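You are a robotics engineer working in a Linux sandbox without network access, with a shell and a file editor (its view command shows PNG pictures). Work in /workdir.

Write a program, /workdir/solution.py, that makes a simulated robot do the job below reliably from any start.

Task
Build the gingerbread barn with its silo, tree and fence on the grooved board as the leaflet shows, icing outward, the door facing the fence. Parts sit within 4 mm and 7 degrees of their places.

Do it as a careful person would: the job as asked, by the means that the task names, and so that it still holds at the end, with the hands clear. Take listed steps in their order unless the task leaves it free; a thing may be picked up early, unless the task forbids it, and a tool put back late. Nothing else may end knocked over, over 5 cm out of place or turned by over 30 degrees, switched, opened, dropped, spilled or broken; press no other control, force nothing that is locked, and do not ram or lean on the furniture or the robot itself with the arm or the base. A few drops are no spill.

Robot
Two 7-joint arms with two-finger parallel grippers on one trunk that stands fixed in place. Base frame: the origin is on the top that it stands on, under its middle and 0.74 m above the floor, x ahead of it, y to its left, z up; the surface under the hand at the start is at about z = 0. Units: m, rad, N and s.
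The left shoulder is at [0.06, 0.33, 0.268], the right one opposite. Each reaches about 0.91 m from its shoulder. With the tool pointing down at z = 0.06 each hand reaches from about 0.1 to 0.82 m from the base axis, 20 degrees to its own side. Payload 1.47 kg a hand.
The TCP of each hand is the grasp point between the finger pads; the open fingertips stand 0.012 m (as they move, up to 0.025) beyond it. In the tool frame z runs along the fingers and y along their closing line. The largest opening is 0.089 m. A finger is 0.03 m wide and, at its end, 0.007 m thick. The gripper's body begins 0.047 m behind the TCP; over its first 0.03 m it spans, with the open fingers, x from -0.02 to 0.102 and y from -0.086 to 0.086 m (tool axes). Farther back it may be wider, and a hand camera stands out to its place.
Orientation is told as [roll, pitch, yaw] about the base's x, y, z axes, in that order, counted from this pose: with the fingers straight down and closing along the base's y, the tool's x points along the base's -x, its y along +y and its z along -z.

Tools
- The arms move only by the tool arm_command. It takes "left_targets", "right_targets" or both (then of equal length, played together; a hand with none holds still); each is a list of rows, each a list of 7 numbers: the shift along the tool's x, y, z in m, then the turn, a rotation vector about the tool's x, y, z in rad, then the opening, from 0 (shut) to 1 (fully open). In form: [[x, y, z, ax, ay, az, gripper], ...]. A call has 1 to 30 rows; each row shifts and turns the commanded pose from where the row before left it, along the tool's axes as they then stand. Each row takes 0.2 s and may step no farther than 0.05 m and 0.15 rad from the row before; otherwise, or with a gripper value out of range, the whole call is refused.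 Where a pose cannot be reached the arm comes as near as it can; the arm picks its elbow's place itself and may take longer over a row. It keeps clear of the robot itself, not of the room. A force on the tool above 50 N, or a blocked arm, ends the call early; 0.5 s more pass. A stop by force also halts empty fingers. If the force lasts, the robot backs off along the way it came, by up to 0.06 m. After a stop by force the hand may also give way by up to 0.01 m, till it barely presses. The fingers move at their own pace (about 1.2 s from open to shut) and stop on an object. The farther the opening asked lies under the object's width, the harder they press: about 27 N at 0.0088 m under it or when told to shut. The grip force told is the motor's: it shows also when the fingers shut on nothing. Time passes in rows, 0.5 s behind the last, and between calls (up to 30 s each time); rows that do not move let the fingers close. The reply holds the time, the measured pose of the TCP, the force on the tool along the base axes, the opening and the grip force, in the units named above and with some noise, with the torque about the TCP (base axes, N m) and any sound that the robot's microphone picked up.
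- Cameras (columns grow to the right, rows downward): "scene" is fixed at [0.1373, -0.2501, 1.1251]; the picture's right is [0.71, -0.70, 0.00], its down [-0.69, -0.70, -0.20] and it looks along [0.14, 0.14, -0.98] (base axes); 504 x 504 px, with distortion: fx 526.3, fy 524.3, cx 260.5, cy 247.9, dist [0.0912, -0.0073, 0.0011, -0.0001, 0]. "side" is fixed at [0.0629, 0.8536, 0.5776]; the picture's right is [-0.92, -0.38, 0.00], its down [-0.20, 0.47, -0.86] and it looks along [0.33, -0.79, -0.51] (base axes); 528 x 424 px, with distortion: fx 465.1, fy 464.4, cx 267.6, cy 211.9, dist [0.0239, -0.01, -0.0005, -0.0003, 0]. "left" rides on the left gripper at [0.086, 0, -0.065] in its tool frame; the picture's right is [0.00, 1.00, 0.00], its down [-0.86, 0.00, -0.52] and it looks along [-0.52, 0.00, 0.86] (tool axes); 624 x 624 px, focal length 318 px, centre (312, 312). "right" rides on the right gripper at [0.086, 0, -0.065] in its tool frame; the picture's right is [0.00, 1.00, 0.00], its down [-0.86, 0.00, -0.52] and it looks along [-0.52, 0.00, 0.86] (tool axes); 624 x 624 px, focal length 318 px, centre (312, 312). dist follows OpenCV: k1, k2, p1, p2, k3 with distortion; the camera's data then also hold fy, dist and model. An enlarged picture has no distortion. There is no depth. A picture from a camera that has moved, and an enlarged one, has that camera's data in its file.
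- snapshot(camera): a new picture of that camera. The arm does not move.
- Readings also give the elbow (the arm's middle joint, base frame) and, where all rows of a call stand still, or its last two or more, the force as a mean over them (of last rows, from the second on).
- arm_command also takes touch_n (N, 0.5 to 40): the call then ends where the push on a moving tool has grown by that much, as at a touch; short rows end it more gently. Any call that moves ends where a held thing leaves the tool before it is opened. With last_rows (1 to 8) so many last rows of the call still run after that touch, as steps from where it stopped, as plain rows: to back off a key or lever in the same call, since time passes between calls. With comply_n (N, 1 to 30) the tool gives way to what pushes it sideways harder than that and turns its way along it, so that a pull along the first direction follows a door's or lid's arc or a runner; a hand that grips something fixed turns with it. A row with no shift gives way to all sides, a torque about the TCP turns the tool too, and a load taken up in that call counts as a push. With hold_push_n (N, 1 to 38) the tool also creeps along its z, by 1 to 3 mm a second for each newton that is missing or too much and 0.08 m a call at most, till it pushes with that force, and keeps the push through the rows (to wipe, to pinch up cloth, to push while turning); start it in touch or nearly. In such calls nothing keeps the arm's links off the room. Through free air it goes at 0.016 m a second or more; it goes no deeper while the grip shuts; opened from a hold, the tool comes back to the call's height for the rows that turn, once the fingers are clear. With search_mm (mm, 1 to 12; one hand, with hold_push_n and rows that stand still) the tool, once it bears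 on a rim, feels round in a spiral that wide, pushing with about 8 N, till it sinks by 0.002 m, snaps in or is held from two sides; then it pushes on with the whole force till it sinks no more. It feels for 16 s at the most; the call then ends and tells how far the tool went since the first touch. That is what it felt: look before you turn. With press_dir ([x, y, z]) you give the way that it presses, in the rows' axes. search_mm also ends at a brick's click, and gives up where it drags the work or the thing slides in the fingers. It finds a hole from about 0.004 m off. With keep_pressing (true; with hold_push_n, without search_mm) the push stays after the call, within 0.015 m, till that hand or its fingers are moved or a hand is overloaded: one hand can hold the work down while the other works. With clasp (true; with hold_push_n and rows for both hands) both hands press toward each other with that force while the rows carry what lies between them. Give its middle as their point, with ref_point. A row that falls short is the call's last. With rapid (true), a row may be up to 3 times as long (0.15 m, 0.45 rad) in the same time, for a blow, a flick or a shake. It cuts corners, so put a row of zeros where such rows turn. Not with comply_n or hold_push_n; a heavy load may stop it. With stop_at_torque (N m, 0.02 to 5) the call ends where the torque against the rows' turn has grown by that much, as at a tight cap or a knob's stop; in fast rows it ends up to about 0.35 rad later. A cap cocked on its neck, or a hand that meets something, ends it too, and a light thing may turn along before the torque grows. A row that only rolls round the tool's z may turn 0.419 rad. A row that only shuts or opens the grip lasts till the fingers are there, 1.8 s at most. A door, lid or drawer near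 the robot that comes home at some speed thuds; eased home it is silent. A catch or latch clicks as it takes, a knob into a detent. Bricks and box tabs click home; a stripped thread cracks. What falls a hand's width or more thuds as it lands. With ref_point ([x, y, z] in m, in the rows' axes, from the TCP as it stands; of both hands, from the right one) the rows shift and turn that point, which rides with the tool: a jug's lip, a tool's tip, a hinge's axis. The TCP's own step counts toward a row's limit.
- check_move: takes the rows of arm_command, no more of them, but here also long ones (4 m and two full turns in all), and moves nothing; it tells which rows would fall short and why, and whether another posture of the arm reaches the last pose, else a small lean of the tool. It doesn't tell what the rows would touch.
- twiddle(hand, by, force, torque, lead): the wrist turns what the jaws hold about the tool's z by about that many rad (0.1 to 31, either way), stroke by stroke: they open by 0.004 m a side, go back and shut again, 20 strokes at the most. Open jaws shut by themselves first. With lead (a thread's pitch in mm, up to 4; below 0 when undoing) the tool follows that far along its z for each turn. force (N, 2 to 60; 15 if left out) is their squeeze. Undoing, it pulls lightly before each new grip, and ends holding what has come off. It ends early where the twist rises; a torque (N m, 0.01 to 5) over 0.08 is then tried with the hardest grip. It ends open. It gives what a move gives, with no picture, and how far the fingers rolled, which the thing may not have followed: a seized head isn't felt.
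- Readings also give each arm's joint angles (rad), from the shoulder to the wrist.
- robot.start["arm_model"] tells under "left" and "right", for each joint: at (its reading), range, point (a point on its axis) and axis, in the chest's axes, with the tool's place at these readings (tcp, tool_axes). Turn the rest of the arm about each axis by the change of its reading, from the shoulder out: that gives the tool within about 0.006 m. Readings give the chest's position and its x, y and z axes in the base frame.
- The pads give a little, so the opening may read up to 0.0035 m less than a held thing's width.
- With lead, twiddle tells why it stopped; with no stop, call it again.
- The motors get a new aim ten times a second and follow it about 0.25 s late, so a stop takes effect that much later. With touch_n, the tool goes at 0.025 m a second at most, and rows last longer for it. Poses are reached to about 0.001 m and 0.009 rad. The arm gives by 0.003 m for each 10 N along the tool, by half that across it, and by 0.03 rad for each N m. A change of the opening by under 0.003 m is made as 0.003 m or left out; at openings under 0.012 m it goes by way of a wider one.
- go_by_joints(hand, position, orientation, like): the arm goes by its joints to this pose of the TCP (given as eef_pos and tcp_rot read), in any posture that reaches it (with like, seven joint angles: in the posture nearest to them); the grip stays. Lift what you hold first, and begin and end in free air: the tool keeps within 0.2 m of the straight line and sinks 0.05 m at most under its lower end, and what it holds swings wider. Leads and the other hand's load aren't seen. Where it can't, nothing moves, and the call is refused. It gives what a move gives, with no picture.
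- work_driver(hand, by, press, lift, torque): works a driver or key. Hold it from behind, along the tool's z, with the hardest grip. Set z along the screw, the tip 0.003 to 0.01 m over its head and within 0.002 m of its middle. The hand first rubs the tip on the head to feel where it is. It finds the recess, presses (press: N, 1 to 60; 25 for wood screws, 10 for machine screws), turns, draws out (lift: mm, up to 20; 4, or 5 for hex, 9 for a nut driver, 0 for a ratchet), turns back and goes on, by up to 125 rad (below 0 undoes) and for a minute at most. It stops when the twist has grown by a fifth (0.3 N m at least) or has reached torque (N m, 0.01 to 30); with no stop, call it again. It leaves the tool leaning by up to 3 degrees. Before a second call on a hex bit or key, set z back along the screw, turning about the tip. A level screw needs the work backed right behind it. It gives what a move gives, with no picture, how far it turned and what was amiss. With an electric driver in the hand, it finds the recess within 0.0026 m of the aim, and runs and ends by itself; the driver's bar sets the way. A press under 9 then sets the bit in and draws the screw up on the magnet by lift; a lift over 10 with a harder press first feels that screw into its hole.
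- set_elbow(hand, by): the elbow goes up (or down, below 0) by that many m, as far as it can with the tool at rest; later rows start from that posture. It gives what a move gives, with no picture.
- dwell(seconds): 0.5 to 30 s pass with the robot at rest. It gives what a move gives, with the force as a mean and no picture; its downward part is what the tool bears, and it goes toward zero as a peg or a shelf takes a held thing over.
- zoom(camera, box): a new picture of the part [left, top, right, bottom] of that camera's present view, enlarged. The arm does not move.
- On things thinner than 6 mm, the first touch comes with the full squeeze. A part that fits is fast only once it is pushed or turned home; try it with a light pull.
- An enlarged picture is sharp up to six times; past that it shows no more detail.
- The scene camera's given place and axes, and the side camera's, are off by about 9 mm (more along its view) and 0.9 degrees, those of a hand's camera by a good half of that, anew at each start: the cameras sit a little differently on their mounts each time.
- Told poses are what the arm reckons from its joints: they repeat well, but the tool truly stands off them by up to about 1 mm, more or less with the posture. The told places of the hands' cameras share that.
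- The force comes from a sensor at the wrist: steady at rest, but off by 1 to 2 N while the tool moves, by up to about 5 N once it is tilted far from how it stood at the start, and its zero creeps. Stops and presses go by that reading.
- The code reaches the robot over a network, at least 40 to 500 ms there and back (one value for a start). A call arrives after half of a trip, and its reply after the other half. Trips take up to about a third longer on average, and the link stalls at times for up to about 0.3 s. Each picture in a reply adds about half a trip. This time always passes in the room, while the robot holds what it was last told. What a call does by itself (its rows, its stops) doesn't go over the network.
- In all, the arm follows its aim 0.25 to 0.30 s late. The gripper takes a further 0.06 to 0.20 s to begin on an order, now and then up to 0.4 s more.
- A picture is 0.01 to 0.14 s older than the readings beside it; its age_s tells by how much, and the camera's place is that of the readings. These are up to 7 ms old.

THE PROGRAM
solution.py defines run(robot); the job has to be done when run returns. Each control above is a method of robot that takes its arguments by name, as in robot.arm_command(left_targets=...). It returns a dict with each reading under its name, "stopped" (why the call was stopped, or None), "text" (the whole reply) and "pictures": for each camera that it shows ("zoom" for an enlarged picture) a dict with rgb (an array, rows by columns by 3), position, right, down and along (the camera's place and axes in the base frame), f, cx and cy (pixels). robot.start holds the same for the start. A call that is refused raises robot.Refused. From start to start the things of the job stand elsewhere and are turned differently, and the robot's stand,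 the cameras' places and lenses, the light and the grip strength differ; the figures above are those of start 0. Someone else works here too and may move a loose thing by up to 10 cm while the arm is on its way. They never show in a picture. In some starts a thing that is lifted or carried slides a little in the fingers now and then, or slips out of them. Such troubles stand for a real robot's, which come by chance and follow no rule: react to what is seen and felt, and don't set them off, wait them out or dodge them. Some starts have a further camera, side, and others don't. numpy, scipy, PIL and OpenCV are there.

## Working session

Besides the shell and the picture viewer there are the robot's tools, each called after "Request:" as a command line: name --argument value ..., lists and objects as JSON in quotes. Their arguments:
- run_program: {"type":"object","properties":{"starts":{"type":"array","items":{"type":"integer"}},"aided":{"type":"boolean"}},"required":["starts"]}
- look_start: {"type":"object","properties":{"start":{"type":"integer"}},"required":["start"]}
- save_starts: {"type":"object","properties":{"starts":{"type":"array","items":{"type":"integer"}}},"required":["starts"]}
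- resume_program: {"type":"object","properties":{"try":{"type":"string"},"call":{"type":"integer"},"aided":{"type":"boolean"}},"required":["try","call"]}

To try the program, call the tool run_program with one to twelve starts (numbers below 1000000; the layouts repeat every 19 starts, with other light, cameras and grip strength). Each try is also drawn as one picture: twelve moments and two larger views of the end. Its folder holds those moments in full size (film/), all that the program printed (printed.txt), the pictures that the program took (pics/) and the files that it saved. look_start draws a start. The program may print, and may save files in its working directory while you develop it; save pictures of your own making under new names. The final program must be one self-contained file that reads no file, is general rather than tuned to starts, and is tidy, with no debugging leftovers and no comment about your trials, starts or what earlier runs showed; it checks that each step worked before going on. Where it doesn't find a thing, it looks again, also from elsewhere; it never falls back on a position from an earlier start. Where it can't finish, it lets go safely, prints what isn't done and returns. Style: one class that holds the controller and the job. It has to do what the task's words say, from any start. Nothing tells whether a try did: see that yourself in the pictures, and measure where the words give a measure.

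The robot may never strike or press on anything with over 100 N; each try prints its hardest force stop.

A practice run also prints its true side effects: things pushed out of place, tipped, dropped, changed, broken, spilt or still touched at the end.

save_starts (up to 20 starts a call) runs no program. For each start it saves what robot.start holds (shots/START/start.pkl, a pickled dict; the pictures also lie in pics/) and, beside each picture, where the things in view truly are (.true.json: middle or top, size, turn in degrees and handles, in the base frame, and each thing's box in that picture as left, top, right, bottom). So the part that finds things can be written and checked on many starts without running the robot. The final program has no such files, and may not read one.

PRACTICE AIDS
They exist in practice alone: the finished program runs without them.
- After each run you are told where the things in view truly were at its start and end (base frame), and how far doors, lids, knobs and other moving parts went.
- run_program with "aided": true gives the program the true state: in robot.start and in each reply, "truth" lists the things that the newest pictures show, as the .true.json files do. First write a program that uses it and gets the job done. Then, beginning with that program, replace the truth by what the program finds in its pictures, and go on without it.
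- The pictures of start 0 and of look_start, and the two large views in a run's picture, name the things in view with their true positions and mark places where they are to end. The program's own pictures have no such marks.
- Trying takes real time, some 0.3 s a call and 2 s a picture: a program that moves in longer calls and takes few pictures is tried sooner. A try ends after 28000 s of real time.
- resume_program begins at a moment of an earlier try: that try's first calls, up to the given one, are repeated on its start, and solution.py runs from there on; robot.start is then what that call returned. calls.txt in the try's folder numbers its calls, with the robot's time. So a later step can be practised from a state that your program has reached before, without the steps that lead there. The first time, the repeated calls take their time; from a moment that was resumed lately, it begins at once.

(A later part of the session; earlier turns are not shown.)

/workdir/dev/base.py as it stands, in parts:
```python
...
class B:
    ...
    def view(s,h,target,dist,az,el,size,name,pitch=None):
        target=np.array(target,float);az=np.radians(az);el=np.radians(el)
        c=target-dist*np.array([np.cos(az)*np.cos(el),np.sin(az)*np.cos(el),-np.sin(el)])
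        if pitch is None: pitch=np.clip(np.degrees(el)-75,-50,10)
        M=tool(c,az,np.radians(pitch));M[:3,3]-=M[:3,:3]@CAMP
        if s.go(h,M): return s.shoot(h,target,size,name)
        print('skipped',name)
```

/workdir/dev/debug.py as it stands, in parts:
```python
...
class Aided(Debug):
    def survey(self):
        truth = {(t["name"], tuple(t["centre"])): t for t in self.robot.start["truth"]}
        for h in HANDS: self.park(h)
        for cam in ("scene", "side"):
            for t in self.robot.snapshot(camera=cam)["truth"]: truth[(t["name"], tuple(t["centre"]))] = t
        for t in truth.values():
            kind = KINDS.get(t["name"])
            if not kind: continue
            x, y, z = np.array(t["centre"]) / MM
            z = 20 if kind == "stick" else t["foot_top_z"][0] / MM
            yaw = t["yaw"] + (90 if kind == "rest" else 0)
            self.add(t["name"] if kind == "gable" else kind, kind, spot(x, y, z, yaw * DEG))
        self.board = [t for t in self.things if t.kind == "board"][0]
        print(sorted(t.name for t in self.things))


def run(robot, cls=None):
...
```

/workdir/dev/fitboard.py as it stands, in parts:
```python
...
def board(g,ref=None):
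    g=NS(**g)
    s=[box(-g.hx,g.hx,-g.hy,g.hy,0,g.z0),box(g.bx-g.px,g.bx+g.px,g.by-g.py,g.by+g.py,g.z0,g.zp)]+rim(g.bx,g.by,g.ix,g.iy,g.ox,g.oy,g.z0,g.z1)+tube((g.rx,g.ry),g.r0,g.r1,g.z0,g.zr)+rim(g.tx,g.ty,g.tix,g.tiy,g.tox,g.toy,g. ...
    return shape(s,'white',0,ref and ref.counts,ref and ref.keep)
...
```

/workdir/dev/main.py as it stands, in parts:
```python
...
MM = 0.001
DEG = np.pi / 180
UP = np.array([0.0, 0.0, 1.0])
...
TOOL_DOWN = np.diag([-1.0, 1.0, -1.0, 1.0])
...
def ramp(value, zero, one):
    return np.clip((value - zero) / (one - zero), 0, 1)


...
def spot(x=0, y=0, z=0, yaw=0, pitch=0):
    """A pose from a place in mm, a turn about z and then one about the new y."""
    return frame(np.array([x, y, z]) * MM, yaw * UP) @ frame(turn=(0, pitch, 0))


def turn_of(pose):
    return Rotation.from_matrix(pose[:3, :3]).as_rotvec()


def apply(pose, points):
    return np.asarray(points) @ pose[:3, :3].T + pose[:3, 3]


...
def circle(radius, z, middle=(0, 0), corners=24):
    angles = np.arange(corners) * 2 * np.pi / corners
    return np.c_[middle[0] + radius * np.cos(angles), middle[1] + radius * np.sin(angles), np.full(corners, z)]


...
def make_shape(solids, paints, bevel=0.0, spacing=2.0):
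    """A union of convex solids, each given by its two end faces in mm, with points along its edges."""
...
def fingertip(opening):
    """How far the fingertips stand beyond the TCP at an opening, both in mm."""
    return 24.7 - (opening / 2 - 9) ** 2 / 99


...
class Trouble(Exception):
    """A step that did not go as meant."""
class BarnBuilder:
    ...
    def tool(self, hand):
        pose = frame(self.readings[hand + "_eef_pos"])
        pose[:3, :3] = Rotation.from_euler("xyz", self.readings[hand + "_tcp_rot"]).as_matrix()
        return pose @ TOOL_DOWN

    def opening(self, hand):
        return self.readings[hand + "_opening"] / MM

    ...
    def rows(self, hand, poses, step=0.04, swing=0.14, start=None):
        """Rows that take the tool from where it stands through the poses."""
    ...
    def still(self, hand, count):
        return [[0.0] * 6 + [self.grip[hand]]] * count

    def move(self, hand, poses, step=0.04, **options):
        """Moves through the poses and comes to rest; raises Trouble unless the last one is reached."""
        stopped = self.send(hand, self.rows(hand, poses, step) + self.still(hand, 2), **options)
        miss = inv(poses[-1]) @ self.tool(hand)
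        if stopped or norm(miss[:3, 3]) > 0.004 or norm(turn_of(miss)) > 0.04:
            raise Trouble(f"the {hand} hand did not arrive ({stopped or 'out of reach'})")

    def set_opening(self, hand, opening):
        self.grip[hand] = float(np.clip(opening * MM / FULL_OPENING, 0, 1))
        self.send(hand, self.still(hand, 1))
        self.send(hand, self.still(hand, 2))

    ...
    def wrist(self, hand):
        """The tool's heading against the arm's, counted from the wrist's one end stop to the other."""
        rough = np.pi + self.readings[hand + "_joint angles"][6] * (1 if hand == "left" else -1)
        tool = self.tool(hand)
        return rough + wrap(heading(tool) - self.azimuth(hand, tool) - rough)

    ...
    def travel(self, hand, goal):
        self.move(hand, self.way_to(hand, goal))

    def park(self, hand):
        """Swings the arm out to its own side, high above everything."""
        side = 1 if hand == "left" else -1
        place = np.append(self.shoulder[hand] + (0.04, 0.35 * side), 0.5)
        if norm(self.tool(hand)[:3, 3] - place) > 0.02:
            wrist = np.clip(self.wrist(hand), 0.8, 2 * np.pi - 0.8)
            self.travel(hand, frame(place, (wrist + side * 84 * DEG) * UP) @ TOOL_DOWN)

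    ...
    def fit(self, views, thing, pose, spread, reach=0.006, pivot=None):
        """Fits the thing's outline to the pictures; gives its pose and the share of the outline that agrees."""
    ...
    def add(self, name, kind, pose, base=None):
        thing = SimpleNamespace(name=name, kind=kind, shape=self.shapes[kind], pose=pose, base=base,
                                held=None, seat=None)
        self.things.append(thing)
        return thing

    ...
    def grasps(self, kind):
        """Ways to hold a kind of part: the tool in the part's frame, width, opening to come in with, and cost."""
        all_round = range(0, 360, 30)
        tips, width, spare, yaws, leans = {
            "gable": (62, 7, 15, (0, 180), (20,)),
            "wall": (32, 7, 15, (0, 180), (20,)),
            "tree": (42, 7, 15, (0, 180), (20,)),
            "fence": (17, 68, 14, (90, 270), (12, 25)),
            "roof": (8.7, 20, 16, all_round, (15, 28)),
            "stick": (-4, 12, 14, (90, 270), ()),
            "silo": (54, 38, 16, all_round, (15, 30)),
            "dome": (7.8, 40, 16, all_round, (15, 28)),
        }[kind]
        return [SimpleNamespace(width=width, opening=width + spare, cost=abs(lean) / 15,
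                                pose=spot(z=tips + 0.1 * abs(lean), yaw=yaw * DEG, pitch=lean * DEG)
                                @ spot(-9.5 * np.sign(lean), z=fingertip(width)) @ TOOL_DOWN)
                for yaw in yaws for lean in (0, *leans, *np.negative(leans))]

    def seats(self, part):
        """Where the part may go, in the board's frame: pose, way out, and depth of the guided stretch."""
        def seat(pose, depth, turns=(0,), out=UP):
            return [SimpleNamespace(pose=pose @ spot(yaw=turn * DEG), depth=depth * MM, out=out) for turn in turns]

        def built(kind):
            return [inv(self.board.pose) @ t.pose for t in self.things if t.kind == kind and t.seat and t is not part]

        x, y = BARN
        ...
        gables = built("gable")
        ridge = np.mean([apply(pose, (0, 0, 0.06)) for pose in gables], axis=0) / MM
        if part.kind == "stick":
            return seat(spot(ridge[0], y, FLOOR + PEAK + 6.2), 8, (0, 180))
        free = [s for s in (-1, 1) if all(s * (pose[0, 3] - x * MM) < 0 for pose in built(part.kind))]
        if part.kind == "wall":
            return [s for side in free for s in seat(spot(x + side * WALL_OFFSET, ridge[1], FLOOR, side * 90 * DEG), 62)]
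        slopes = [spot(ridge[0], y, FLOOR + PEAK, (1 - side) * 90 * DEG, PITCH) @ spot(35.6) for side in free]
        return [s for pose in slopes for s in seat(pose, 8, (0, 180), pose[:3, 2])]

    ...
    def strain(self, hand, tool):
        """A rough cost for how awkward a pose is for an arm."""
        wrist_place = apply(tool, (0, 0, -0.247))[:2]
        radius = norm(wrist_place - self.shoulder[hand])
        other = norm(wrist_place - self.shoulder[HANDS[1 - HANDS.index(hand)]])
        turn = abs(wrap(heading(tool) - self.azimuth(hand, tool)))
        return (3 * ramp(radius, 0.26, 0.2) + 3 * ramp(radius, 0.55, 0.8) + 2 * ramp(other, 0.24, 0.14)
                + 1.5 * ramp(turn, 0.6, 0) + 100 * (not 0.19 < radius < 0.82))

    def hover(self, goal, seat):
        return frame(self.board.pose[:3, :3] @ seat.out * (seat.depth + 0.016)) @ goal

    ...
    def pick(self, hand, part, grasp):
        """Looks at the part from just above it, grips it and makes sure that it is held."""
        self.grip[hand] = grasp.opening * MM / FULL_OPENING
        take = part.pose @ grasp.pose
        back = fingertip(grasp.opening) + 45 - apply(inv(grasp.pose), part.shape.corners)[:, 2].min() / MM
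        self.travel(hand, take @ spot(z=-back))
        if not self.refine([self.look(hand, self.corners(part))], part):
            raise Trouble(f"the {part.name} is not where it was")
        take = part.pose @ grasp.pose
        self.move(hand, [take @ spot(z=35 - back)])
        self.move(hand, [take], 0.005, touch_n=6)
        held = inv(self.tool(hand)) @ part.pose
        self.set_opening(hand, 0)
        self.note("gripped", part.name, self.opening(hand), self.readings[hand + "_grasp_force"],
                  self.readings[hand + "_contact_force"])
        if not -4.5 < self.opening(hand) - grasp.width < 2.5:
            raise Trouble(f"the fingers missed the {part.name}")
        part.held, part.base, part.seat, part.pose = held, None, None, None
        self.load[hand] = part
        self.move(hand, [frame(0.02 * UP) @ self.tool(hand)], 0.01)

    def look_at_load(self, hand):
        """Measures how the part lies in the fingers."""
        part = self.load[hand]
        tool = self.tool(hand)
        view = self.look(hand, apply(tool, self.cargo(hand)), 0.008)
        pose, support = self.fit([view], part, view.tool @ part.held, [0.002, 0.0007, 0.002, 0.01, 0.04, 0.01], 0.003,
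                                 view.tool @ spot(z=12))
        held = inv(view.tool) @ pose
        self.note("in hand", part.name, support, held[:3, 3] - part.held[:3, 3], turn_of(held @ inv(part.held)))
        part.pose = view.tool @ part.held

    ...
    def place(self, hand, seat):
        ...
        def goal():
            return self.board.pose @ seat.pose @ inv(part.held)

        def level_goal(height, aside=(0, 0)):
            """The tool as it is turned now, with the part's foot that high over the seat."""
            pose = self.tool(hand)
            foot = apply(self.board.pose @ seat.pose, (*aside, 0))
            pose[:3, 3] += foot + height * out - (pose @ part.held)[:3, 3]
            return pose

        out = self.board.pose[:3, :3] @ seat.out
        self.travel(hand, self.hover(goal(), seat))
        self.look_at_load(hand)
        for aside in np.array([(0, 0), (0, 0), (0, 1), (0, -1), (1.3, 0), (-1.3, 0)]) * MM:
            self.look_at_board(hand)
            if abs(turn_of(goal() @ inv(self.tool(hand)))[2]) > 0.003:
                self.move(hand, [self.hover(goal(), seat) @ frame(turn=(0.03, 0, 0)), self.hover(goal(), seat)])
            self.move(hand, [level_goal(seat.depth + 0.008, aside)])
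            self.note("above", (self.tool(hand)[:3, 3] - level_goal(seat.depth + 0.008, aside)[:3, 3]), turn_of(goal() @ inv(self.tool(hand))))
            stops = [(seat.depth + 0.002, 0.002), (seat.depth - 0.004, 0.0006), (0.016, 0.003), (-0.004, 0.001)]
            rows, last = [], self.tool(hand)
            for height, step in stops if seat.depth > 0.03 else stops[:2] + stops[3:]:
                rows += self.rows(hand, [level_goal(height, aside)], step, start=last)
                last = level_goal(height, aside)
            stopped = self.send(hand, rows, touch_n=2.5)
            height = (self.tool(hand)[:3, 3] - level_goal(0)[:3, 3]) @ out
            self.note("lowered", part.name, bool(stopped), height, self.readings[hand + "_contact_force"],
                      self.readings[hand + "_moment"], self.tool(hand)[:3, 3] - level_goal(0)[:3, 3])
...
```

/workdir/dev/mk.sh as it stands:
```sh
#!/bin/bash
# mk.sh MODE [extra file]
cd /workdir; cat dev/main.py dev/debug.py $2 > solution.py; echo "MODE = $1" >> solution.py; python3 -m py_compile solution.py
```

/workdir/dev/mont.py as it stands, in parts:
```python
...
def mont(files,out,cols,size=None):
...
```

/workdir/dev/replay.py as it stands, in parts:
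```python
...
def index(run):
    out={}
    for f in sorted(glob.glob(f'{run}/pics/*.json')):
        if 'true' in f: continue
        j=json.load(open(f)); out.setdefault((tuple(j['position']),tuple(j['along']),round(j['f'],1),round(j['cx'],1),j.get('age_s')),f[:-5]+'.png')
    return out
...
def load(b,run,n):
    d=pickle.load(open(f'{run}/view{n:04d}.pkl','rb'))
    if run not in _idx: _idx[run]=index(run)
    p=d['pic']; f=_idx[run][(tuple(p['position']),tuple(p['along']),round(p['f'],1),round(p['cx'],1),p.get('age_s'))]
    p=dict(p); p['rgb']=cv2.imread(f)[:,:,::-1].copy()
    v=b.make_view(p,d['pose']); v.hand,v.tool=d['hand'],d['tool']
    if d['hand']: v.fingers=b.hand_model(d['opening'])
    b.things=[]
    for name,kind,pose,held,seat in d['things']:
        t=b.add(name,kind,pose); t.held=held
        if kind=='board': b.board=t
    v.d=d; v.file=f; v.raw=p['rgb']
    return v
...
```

```bash
cd /workdir
cat dev/mont.py; python3 - <<'E'
import sys,glob,json,cv2,collections; sys.path.insert(0,'/workdir/dev')
from mont import mont
ims=[]; names=collections.Counter()
for s in range(19):
    im=cv2.imread(glob.glob(f'/workdir/shots/{s}/pics/*scene.png')[0]); cv2.putText(im,str(s),(5,30),0,1,(255,255,0),2); ims.append(im)
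    seen=set()
    for f in glob.glob(f'/workdir/shots/{s}/pics/*.true.json'):
        d=json.load(open(f))
        for t in (d if isinstance(d,list) else d.get('things',d)):
            if not any(k in t['name'] for k in ('ginger','gable','rest','candy','pepper','board')) or 'leaflet' in t['name']: seen.add((t['name'],tuple(t['centre']),tuple(t['size']),t['yaw']))
    print(s,sorted(seen))
mont(ims,'/tmp/m.png',5,380)
E
```

```text
import sys,cv2,numpy as np
def mont(files,out,cols,size=None):
    ims=[cv2.imread(f) if isinstance(f,str) else f for f in files]
    ims=[i for i in ims if i is not None]
    if size: ims=[cv2.resize(i,(size,int(size*i.shape[0]/i.shape[1])),interpolation=cv2.INTER_AREA if size<i.shape[1] else cv2.INTER_CUBIC) for i in ims]
    h=max(i.shape[0] for i in ims); w=max(i.shape[1] for i in ims)
    rows=(len(ims)+cols-1)//cols
    M=np.zeros((rows*h,cols*w,3),np.uint8)
    for k,i in enumerate(ims):
        M[k//cols*h:k//cols*h+i.shape[0],k%cols*w:k%cols*w+i.shape[1]]=i
    cv2.imwrite(out,M)
if __name__=='__main__':
    mont(sys.argv[4:],sys.argv[1],int(sys.argv[2]),int(sys.argv[3]) or None)
0 [('gingerbread leaflet', (0.614, 0.113, 0.133), (0.42, 0.193, 0.265), -96.0), ('mixing bowl', (0.585, -0.45, 0.058), (0.246, 0.24, 0.116), -90.0)]
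1 [('gingerbread leaflet', (0.585, 0.146, 0.133), (0.42, 0.193, 0.265), -92.0)]
2 [('gingerbread leaflet', (0.508, -0.23, 0.133), (0.42, 0.193, 0.265), -91.0)]
3 [('gingerbread leaflet', (0.589, 0.08, 0.133), (0.42, 0.193, 0.265), -92.0)]
4 [('gingerbread leaflet', (0.609, 0.198, 0.133), (0.42, 0.193, 0.265), -97.0), ('mixing bowl', (0.585, -0.3, 0.058), (0.246, 0.24, 0.116), -90.0)]
5 [('gingerbread leaflet', (0.639, 0.054, 0.133), (0.42, 0.193, 0.265), -89.0)]
6 [('gingerbread leaflet', (0.626, 0.125, 0.133), (0.42, 0.193, 0.265), -88.0), ('mixing bowl', (0.585, -0.35, 0.058), (0.246, 0.24, 0.116), -90.0)]
7 [('gingerbread leaflet', (0.628, 0.024, 0.133), (0.42, 0.193, 0.265), -92.0), ('mixing bowl', (0.585, -0.45, 0.058), (0.246, 0.24, 0.116), -90.0)]
8 [('enamel dough pan', (0.585, 0.65, 0.038), (0.244, 0.238, 0.076), -90.0), ('gingerbread leaflet', (0.63, 0.153, 0.133), (0.42, 0.193, 0.265), -92.0)]
9 [('gingerbread leaflet', (0.567, 0.247, 0.133), (0.42, 0.193, 0.265), -94.0), ('mixing bowl', (0.585, -0.35, 0.058), (0.246, 0.24, 0.116), -90.0)]
10 [('gingerbread leaflet', (0.629, 0.049, 0.133), (0.42, 0.193, 0.265), -90.0), ('mixing bowl', (0.585, -0.45, 0.058), (0.246, 0.24, 0.116), -90.0)]
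11 [('gingerbread leaflet', (0.573, 0.185, 0.133), (0.42, 0.193, 0.265), -88.0), ('mixing bowl', (0.535, -0.35, 0.058), (0.246, 0.24, 0.116), -90.0)]
12 [('gingerbread leaflet', (0.628, 0.203, 0.133), (0.42, 0.193, 0.265), -92.0)]
13 [('enamel dough pan', (0.585, 0.7, 0.038), (0.244, 0.238, 0.076), -90.0), ('gingerbread leaflet', (0.629, 0.19, 0.133), (0.42, 0.193, 0.265), -88.0)]
14 [('gingerbread leaflet', (0.554, 0.271, 0.133), (0.42, 0.193, 0.265), -96.0), ('mixing bowl', (0.535, -0.3, 0.058), (0.246, 0.24, 0.116), -90.0)]
15 [('gingerbread leaflet', (0.608, 0.193, 0.133), (0.42, 0.193, 0.265), -95.0)]
16 [('gingerbread leaflet', (0.62, 0.127, 0.133), (0.42, 0.193, 0.265), -85.0), ('mixing bowl', (0.585, -0.45, 0.058), (0.246, 0.24, 0.116), -90.0)]
17 [('gingerbread leaflet', (0.602, 0.057, 0.133), (0.42, 0.193, 0.265), -86.0), ('mixing bowl', (0.585, -0.4, 0.058), (0.246, 0.24, 0.116), -90.0)]
18 [('gingerbread leaflet', (0.576, 0.124, 0.133), (0.42, 0.193, 0.265), -88.0), ('mixing bowl', (0.585, -0.35, 0.058), (0.246, 0.24, 0.116), -90.0)]
```

View /tmp/m.png

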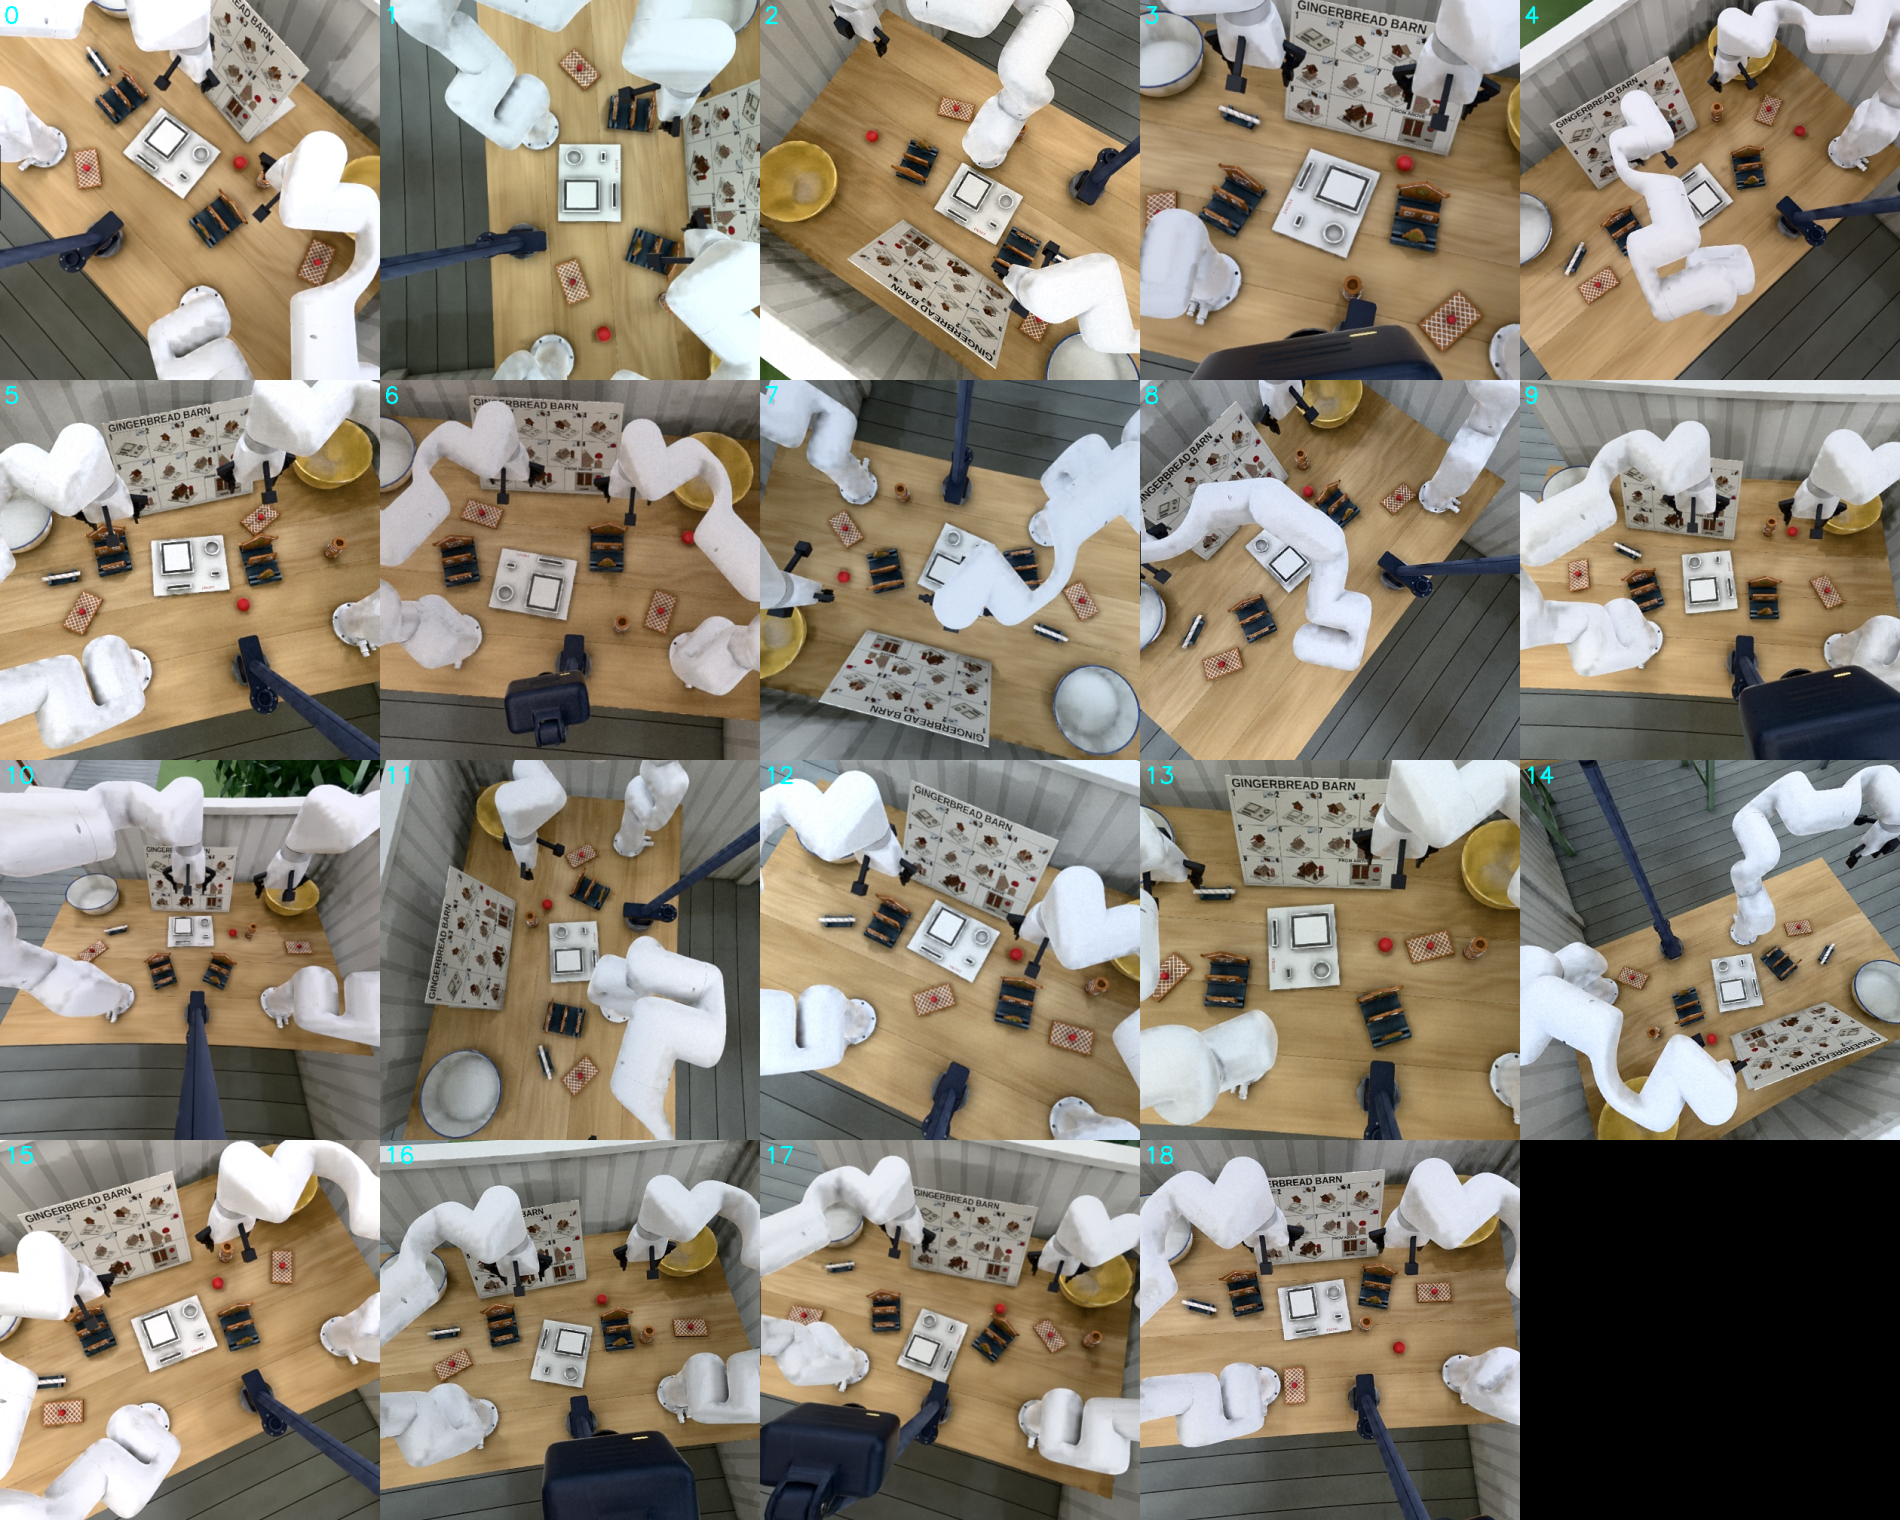

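```bash
cd /workdir && python3 - <<'E'
s=open('dev/main.py').read()
a=s.index('        all_round = range(0, 360, 30)'); b=s.index('    def seats(self, part):')
s=s[:a]+'''        all_round = range(0, 360, 30)
        tips, width, squeeze, spare, yaws, leans = {
            "gable": (62, 7, 3.2, 15, (0, 180), (20,)),
            "wall": (32, 7, 3.2, 15, (0, 180), (20,)),
            "tree": (42, 7, 3.2, 15, (0, 180), (20,)),
            "fence": (17, 68, 4.6, 14, (90, 270), (12, 25)),
            "roof": (8.7, 20, 3.8, 16, all_round, (15, 28)),
            "stick": (-4, 12, 4, 14, (90, 270), ()),
            "silo": (54, 38, 4.2, 16, all_round, (15, 30)),
            "dome": (7.8, 40, 5, 16, all_round, (15, 28)),
        }[kind]
        return [SimpleNamespace(width=width, squeeze=squeeze, opening=width + spare, cost=abs(lean) / 20,
                                pose=spot(z=tips + 0.1 * abs(lean), yaw=yaw * DEG, pitch=lean * DEG)
                                @ spot(-9.5 * np.sign(lean), z=fingertip(width)) @ TOOL_DOWN)
                for yaw in yaws for lean in (0, *leans, *np.negative(leans))]

'''+s[b:]
s=s.replace('''        def seat(pose, depth, turns=(0,), out=UP):
            return [SimpleNamespace(pose=pose @ spot(yaw=turn * DEG), depth=depth * MM, out=out) for turn in turns]
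''','''        def seat(pose, depth, turns=(0,), out=UP, lead=0 * UP):
            return [SimpleNamespace(pose=pose @ spot(yaw=turn * DEG), depth=depth * MM, out=out, lead=lead)
                    for turn in turns]
''')
s=s.replace("seat(pose, 8, (0, 180), pose[:3, 2])]","seat(pose, 7, (0, 180), pose[:3, 2], -0.002 * pose[:3, 0])]")
s=s.replace("+ 1.5 * ramp(turn, 0.6, 0) +","+ 1.5 * ramp(turn, 0.6, 0) + 6 * (1 + tool[2, 2]) +")
s=s.replace('''        self.set_opening(hand, 0)
''','''        self.set_opening(hand, grasp.width - grasp.squeeze)
''')
s=s.replace('''        if not -4.5 < self.opening(hand) - grasp.width < 2.5:''','''        if abs(self.opening(hand) - grasp.width) > 3 or self.readings[hand + "_grasp_force"] < 2:''')
s=s.replace('''            foot = apply(self.board.pose @ seat.pose, (*aside, 0))
''','''            foot = apply(self.board.pose @ seat.pose, (*aside, 0)) + lead * (height > 0.0025)
''')
s=s.replace('''        out = self.board.pose[:3, :3] @ seat.out
        self.travel(hand, self.hover(goal(), seat))''','''        out, lead = self.board.pose[:3, :3] @ seat.out, self.board.pose[:3, :3] @ seat.lead
        self.travel(hand, self.hover(goal(), seat))''')
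s=s.replace("(0.016, 0.003), (-0.004, 0.001)]","(0.016, 0.003), (0.0015, 0.001), (-0.004, 0.001)]")
s=s.replace('''        pose, support = self.fit([view], part, view.tool @ part.held, [0.002, 0.0007, 0.002, 0.01, 0.04, 0.01], 0.003,
                                 view.tool @ spot(z=12))
        held = inv(view.tool) @ pose
''','''        give = {"roof": 0.0065, "silo": 0.005, "fence": 0.005}.get(part.kind, 0) * self.readings[hand + "_grasp_force"]
        squashed = np.diag([1, 1 - give, 1, 1])
        pose, support = self.fit([view], part, view.tool @ squashed @ part.held, [0.002, 0.0007, 0.002, 0.01, 0.04, 0.01], 0.003,
                                 view.tool @ spot(z=12))
        held = inv(view.tool @ squashed) @ pose
''')
open('dev/main.py','w').write(s)
s=open('dev/debug.py').read()
s=s.replace('''            if not kind: continue
''','''            if not kind:
                (a, b, c), (x, y, z) = np.array(t["size"]) / MM, np.array(t["centre"]) / MM
                if "leaflet" in t["name"]: solid = [[(s * a / 2, u, w) for u, w in ((-b / 2, 0), (b / 2, 0), (b / 2, c))] for s in (-1, 1)]
                else: solid = [circle(a / 2, 0), circle(a / 2, c)]
                self.shapes[t["name"]] = make_shape([solid], "other", spacing=6)
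                self.add(t["name"], t["name"], spot(x, y, 0, t["yaw"] * DEG))
                continue
''')
s=s.replace('''        self.board = [t for t in self.things if t.kind == "board"][0]
''','''        self.board = [t for t in self.things if t.kind == "board"][0]
        for t in list(self.things):
            if t.kind == "stick" and not any(u.kind == "rest" for u in self.things): self.add("rest", "rest", t.pose @ spot(z=-20))
''')
open('dev/debug.py','w').write(s)
s=open('dev/replay.py').read()
s=s.replace("        t=b.add(name,kind,pose)","        if kind not in b.shapes: kind='dome'; pose=None\n        t=b.add(name,kind,pose)")
open('dev/replay.py','w').write(s)
E
cat > dev/p.sh <<'E'
#!/bin/bash
# p.sh RUN [grep pattern]
sed 's/  */ /g' /workdir/runs/$1*/printed.txt | cut -c1-170 | grep -E "${2:-.}"
E
chmod +x dev/p.sh; dev/mk.sh Aided
```

```text
(no output)
```

Request:
run_program --starts '[0]' --aided true

```text
start 0: the program ran to its end; ended at 300 s after 162 calls; force stops 0; side effects: none; picture: runs/018_start0/film.png
truly, at the start (base frame, m): grooved cake board middle [0.315, 0.054, 0.01], turned -83.0 degrees; door gable middle [0.377, 0.279, 0.055], turned -94.0 degrees; window gable middle [0.317, -0.193, 0.055], turned -96.0 degrees; gingerbread wall middle [0.325, 0.282, 0.034], turned -94.0 degrees; gingerbread roof middle [0.103, 0.193, 0.012], turned -34.0 degrees; gingerbread wall middle [0.265, -0.187, 0.034], turned -96.0 degrees; gingerbread roof middle [0.378, -0.464, 0.012], turned -71.0 degrees; peppermint stick middle [0.353, 0.419, 0.02], turned 170.0 degrees; gingerbread silo middle [0.439, -0.202, 0.043], turned -44.0 degrees; candy dome middle [0.434, -0.113, 0.015], turned -171.0 degrees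; gingerbread tree middle [0.214, -0.181, 0.044], turned -96.0 degrees; gingerbread fence middle [0.274, 0.286, 0.025], turned -94.0 degrees; gingerbread leaflet middle [0.614, 0.113, 0.133], turned -96.0 degrees; biscuit rest middle [0.265, -0.187, 0.009], turned -96.0 degrees; biscuit rest middle [0.325, 0.282, 0.009], turned -94.0 degrees; mixing bowl middle [0.585, -0.45, 0.058], turned -90.0 degrees
truly, at the end (base frame, m): grooved cake board middle [0.315, 0.054, 0.01], turned -83.0 degrees; door gable middle [0.287, 0.088, 0.057], turned -82.0 degrees; window gable middle [0.38, 0.1, 0.057], turned 97.0 degrees; gingerbread wall middle [0.327, 0.135, 0.036], turned -173.0 degrees; gingerbread roof middle [0.338, 0.059, 0.092], turned 97.0 degrees; gingerbread wall middle [0.339, 0.053, 0.036], turned 7.0 degrees; gingerbread roof middle [0.328, 0.13, 0.092], turned 97.0 degrees; peppermint stick middle [0.353, 0.419, 0.02], turned 170.0 degrees; gingerbread silo middle [0.439, -0.202, 0.043], turned -44.0 degrees; candy dome middle [0.434, -0.113, 0.015], turned -171.0 degrees; gingerbread tree middle [0.214, -0.181, 0.044], turned -96.0 degrees; gingerbread fence middle [0.274, 0.286, 0.025], turned -94.0 degrees
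.5, -0.6, 0.6]
      truth-in-hand [-1.08  0.33 -0.13] yaw -0.3 tilt 40 open 18.6
[135 t=249.9] in hand roof 0.86 [-0.58 -0.4   0.81] [ 0.52  0.94 -4.17]
      truth-in-hand [-1.08  0.33 -0.13] yaw -0.3 tilt 40 open 18.6
[136 t=249.9] refine board 0.8964 [-0.55 -0.43 -1.26] [ 1.07 -3.73 -0.86]
[137 t=251.4] above [ 0.65  0.05 -0.16] [-3.54 -8.34 -1.48]
[138 t=256.1] lowered roof True 0.0003142 [0.7, -0.7, 0.6] [0.06, 0.09, 0.02] [0.5  0.31 0.61]
[142 t=260.3] refine board 0.9495 [ 0.1  -0.04 -0.39] [-0.88 -0.72  0.88]
[142 t=260.3] inspect roof 0.9876 [-0.    0.08  0.3 ] [ 0.69 -3.71 -2.46]
[143 t=260.3] plan roof right 0 3.376 [ 9.43 16.06]
[145 t=267.1] refine roof 0.8814 [-0.21 -0.26 -0.1 ] [-0.08 -0.16 -1.82]
[149 t=272.6] gripped roof 18.6 5.9 [0.5, -0.5, 0.3]
      truth-in-hand [ 0.67 -1.27 -0.46] yaw -0.3 tilt 40 open 18.6
[153 t=281.9] in hand roof 0.9916 [ 0.31 -1.09 -0.28] [2.02 8.87 0.44]
      truth-in-hand [ 0.67 -1.27 -0.46] yaw -0.3 tilt 40 open 18.6
[154 t=281.9] refine board 0.7705 [-0.33 -0.37  0.07] [-0.82  0.28 -0.71]
[155 t=283.4] above [ 0.12 -0.75  0.11] [ 7.14 -2.1  -0.1 ]
[156 t=287.6] lowered roof True 0.001586 [0.7, -1.5, 0.5] [0.02, 0.09, -0.06] [0.24 1.03 1.24]
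[160 t=291.5] refine board 0.7205 [ 0.18  0.02 -0.13] [-0.44 -0.2   2.08]
[160 t=291.5] inspect roof 0.9882 [-0.01  0.59  0.59] [ 4.03 -1.86 -1.39]
Traceback (most recent call last):
  File "solution.py", line 850, in run
    (cls or MODE)(spy).build()
    ~~~~~~~~~~~~~~~~~~~~~~~~^^
  File "solution.py", line 769, in build
    self.install(part)
    ~~~~~~~~~~~~^^^^^^
  File "solution.py", line 872, in _install
    inner(self, part)
    ~~~~~^^^^^^^^^^^^
  File "solution.py", line 757, in install
    option = self.plan(part)
  File "solution.py", line 652, in plan
    self.make_room(hand)
    ~~~~~~~~~~~~~~^^^^^^
  File "solution.py", line 338, in make_room
    self.park(HANDS[1 - HANDS.index(hand)])
    ~~~~~~~~~^^^^^^^^^^^^^^^^^^^^^^^^^^^^^^
  File "solution.py", line 335, in park
    self.travel(hand, frame(place, (wrist + side * 84 * DEG) * UP) @ TOOL_DOWN)
    ~~~~~~~~~~~^^^^^^^^^^^^^^^^^^^^^^^^^^^^^^^^^^^^^^^^^^^^^^^^^^^^^^^^^^^^^^^^
  File "solution.py", line 327, in travel
    self.move(hand, self.way_to(hand, goal))
    ~~~~~~~~~^^^^^^^^^^^^^^^^^^^^^^^^^^^^^^^
  File "solution.py", line 264, in move
    raise Trouble(f"the {hand} hand did not arrive ({stopped or 'out of reach'})")
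<run_path>.Trouble: the right hand did not arrive (out of reach)
cpu 6.126587616
```

```bash
cd /workdir; dev/p.sh 018 "plan|gripped|lowered|inspect|in hand|arm_command|check_move"
```

```text
 [37 check_move] right hand would fall short: row 9 (row 9: the arm is stretched; short by 0.012 m and 0.052 rad; no clear posture reaches the last pose from here; it doe
[44 t=67.0] plan window gable right 0 0.4401 [24.84 49.72]
[50 t=78.8] gripped window gable 6.8 8.9 [0.2, -0.1, 0.0]
[54 t=89.6] in hand window gable 0.9067 [-0.72 -1.05 0.12] [ 8.55 -11.77 2.81]
[57 t=96.9] lowered window gable True 0.0004586 [0.1, -0.3, 1.0] [0.02, -0.01, 0.0] [-0.12 -0.08 0.46]
[61 t=100.9] inspect window gable 0.9462 [-0.17 0.97 0.15] [ 1.89 3.48 -1.51]
[64 t=109.1] plan door gable left 0 0.1283 [24.58 30.77]
[70 t=122.9] gripped door gable 6.8 6.7 [0.0, -0.1, 0.5]
[73 t=128.2] in hand door gable 0.9884 [-0.1 0.15 -0.89] [ 3.42 -5.82 -1.77]
[77 t=134.6] lowered door gable True 0.00943 [0.0, 0.5, 0.2] [0.03, 0.03, 0.0] [ 0.17 -0.58 9.43]
[81 t=143.3] lowered door gable True -0.0002052 [0.3, -0.2, 0.6] [0.05, 0.07, 0.0] [ 0.17 -0.22 -0.21]
[85 t=147.4] inspect door gable 0.993 [ 0.27 0.27 -0.01] [-0.89 -6.08 7.05]
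[86 t=147.4] plan wall left 0 0.1387 [19.73 18.9 ]
[92 t=160.3] gripped wall 6.1 23.4 [0.0, 0.1, 0.4]
[95 t=166.9] in hand wall 0.7273 [-0.52 -0.23 0.52] [ 2.75 -7.08 1.77]
[99 t=179.2] lowered wall True -0.0005245 [0.4, 0.0, 0.6] [0.05, 0.06, 0.0] [-0.47 0.16 -0.53]
[103 t=183.2] inspect wall 0.8831 [ 0. 0.51 -0.01] [ 5.9 -0.89 -2.79]
[104 t=183.2] plan wall left 0 0.5487 [10.93 19.03]
[110 t=194.0] gripped wall 6.8 5.8 [0.1, -0.3, 0.1]
[113 t=200.9] in hand wall 0.9365 [ 0.11 0.22 -1.03] [-1. -5.33 3.18]
[118 t=214.5] lowered wall True -0.0009307 [0.3, 0.0, 0.4] [0.05, 0.08, 0.01] [-0.51 -0.46 -0.93]
[122 t=218.6] inspect wall 1 [ 0. -0.2 -0. ] [ 2.31 0.11 -7.78]
[124 t=225.7] plan roof right 0 3.311 [ 9.4 16. ]
[131 t=240.7] gripped roof 18.6 5.9 [0.5, -0.6, 0.6]
[135 t=249.9] in hand roof 0.86 [-0.58 -0.4 0.81] [ 0.52 0.94 -4.17]
[138 t=256.1] lowered roof True 0.0003142 [0.7, -0.7, 0.6] [0.06, 0.09, 0.02] [0.5 0.31 0.61]
[142 t=260.3] inspect roof 0.9876 [-0. 0.08 0.3 ] [ 0.69 -3.71 -2.46]
[143 t=260.3] plan roof right 0 3.376 [ 9.43 16.06]
[149 t=272.6] gripped roof 18.6 5.9 [0.5, -0.5, 0.3]
[153 t=281.9] in hand roof 0.9916 [ 0.31 -1.09 -0.28] [2.02 8.87 0.44]
[156 t=287.6] lowered roof True 0.001586 [0.7, -1.5, 0.5] [0.02, 0.09, -0.06] [0.24 1.03 1.24]
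[160 t=291.5] inspect roof 0.9882 [-0.01 0.59 0.59] [ 4.03 -1.86 -1.39]
 option = self.plan(part)
 File "solution.py", line 652, in plan
```

```bash
cd /workdir && ls runs/018_start0/state*; tail -4 runs/018_start0/calls.txt; cat > dev/x1.py <<'E'
RESUME="/workdir/runs/018_start0/state0160_stick.pkl"
class X(Resumed):
    def send(self, hand, rows, **o):
        r = super().send(hand, rows, **o)
        print(len(rows), self.readings["text"][:900])
        return r
    def build(self):
        print(self.tool("right"), self.readings["right_joint angles"], self.wrist("right"))
        self.park("right")
E
dev/mk.sh X dev/x1.py
```

```text
runs/018_start0/state0043_window_gable.pkl
runs/018_start0/state0061_door_gable.pkl
runs/018_start0/state0085_wall.pkl
runs/018_start0/state0103_wall.pkl
runs/018_start0/state0122_roof.pkl
runs/018_start0/state0142_roof.pkl
runs/018_start0/state0160_stick.pkl
159 291.5 s arm_command
160 291.6 s zoom
161 298.4 s arm_command
162 300.1 s arm_command
```

Request:
resume_program --try "018_start0" --call 160 --aided true

```text
start 0: the program ran to its end; ended at 300 s after 2 calls; force stops 0; side effects: none; picture: runs/019_start0/film.png
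truly, at the start (base frame, m): grooved cake board middle [0.315, 0.054, 0.01], turned -83.0 degrees; door gable middle [0.377, 0.279, 0.055], turned -94.0 degrees; window gable middle [0.317, -0.193, 0.055], turned -96.0 degrees; gingerbread wall middle [0.325, 0.282, 0.034], turned -94.0 degrees; gingerbread roof middle [0.103, 0.193, 0.012], turned -34.0 degrees; gingerbread wall middle [0.265, -0.187, 0.034], turned -96.0 degrees; gingerbread roof middle [0.378, -0.464, 0.012], turned -71.0 degrees; peppermint stick middle [0.353, 0.419, 0.02], turned 170.0 degrees; gingerbread silo middle [0.439, -0.202, 0.043], turned -44.0 degrees; candy dome middle [0.434, -0.113, 0.015], turned -171.0 degrees; gingerbread tree middle [0.214, -0.181, 0.044], turned -96.0 degrees; gingerbread fence middle [0.274, 0.286, 0.025], turned -94.0 degrees; gingerbread leaflet middle [0.614, 0.113, 0.133], turned -96.0 degrees; biscuit rest middle [0.265, -0.187, 0.009], turned -96.0 degrees; biscuit rest middle [0.325, 0.282, 0.009], turned -94.0 degrees; mixing bowl middle [0.585, -0.45, 0.058], turned -90.0 degrees
truly, at the end (base frame, m): grooved cake board middle [0.315, 0.054, 0.01], turned -83.0 degrees; door gable middle [0.287, 0.088, 0.057], turned -82.0 degrees; window gable middle [0.38, 0.1, 0.057], turned 97.0 degrees; gingerbread wall middle [0.327, 0.135, 0.036], turned -173.0 degrees; gingerbread roof middle [0.338, 0.059, 0.092], turned 97.0 degrees; gingerbread wall middle [0.339, 0.053, 0.036], turned 7.0 degrees; gingerbread roof middle [0.328, 0.13, 0.092], turned 97.0 degrees; peppermint stick middle [0.353, 0.419, 0.02], turned 170.0 degrees; gingerbread silo middle [0.439, -0.202, 0.043], turned -44.0 degrees; candy dome middle [0.434, -0.113, 0.015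], turned -171.0 degrees; gingerbread tree middle [0.214, -0.181, 0.044], turned -96.0 degrees; gingerbread fence middle [0.274, 0.286, 0.025], turned -94.0 degrees
[[-0.11  0.99  0.05  0.32]
 [ 0.89  0.12 -0.43  0.19]
 [-0.43  0.   -0.9   0.16]
 [ 0.    0.    0.    1.  ]] [0.89, 0.944, 0.663, 0.927, -0.654, 1.843, -0.288] 3.7229043815000433
36 t: 300.1
left_eef_pos: [0.0985, 0.679, 0.5006]
left_tcp_rot: [-0.005, 0.003, -0.771]
left_contact_force: [0.2, 0.0, -0.1]
left_mean force: [0.3, -0.05, -0.16]
left_moment: [0.01, 0.04, -0.01]
left_opening: 0.0152
left_grasp_force: 0.1
left_joint angles: [0.522, -0.923, -0.738, 1.405, -0.827, 2.328, 1.754]
left_elbow: [-0.105, 0.4649, 0.4762]
right_eef_pos: [0.1018, -0.6825, 0.4958]
right_tcp_rot: [0.0, -0.004, 2.261]
right_contact_force: [0.5, -0.3, 0.5]
right_mean force: [0.54, -0.64, 0.51]
right_moment: [0.05, 0.07, 0.0]
right_opening: 0.0285
right_grasp_force: 0.1
right_joint angles: [-0.518, -0.356, -0.653, 1.508, -0.229, 1.915, -0.337]
right_elbow: [-0.0109, -0.3271, 0.5571]
right joints allow a turn about the tool's z of: [3.491, -3.491]
chest position: [-0.0, -0.0001, 0.2681]
chest axes: [[1.0, 0.0, 0.0], [0.0, 1.0, 0.0], [0.0, 0.0, 1.0]]
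Traceback (most recent call last):
  File "solution.py", line 850, in run
    (cls or MODE)(spy).build()
    ~~~~~~~~~~~~~~~~~~~~~~~~^^
  File "solution.py", line 882, in build
    self.park("right")
    ~~~~~~~~~^^^^^^^^^
  File "solution.py", line 335, in park
    self.travel(hand, frame(place, (wrist + side * 84 * DEG) * UP) @ TOOL_DOWN)
    ~~~~~~~~~~~^^^^^^^^^^^^^^^^^^^^^^^^^^^^^^^^^^^^^^^^^^^^^^^^^^^^^^^^^^^^^^^^
  File "solution.py", line 327, in travel
    self.move(hand, self.way_to(hand, goal))
    ~~~~~~~~~^^^^^^^^^^^^^^^^^^^^^^^^^^^^^^^
  File "solution.py", line 264, in move
    raise Trouble(f"the {hand} hand did not arrive ({stopped or 'out of reach'})")
<run_path>.Trouble: the right hand did not arrive (out of reach)
cpu 0.524058019
```

```bash
cd /workdir && python3 - <<'E'
s=open('dev/main.py').read()
a=s.index('        stopped = self.send(hand, self.rows(hand, poses, step)'); b=s.index('    def set_opening')
s=s[:a]+'''        for way in (poses, poses[-1:]):
            stopped = self.send(hand, self.rows(hand, way, step) + self.still(hand, 2), **options)
            miss = inv(poses[-1]) @ self.tool(hand)
            if not stopped and norm(miss[:3, 3]) < 0.003 and norm(turn_of(miss)) < 0.03:
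                return
            if stopped or norm(miss[:3, 3]) > 0.03:
                break
        raise Trouble(f"the {hand} hand did not arrive ({stopped or 'out of reach'})")

'''+s[b:]
s=s.replace('''        self.set_opening(hand, grasp.width - grasp.squeeze)
''','''        self.set_opening(hand, grasp.width + 0.3)
        self.set_opening(hand, grasp.width - grasp.squeeze)
''')
open('dev/main.py','w').write(s)
E
cat > dev/x1.py <<'E'
RESUME="/workdir/runs/018_start0/state0160_stick.pkl"
E
dev/mk.sh Resumed dev/x1.py
```

```text
(no output)
```

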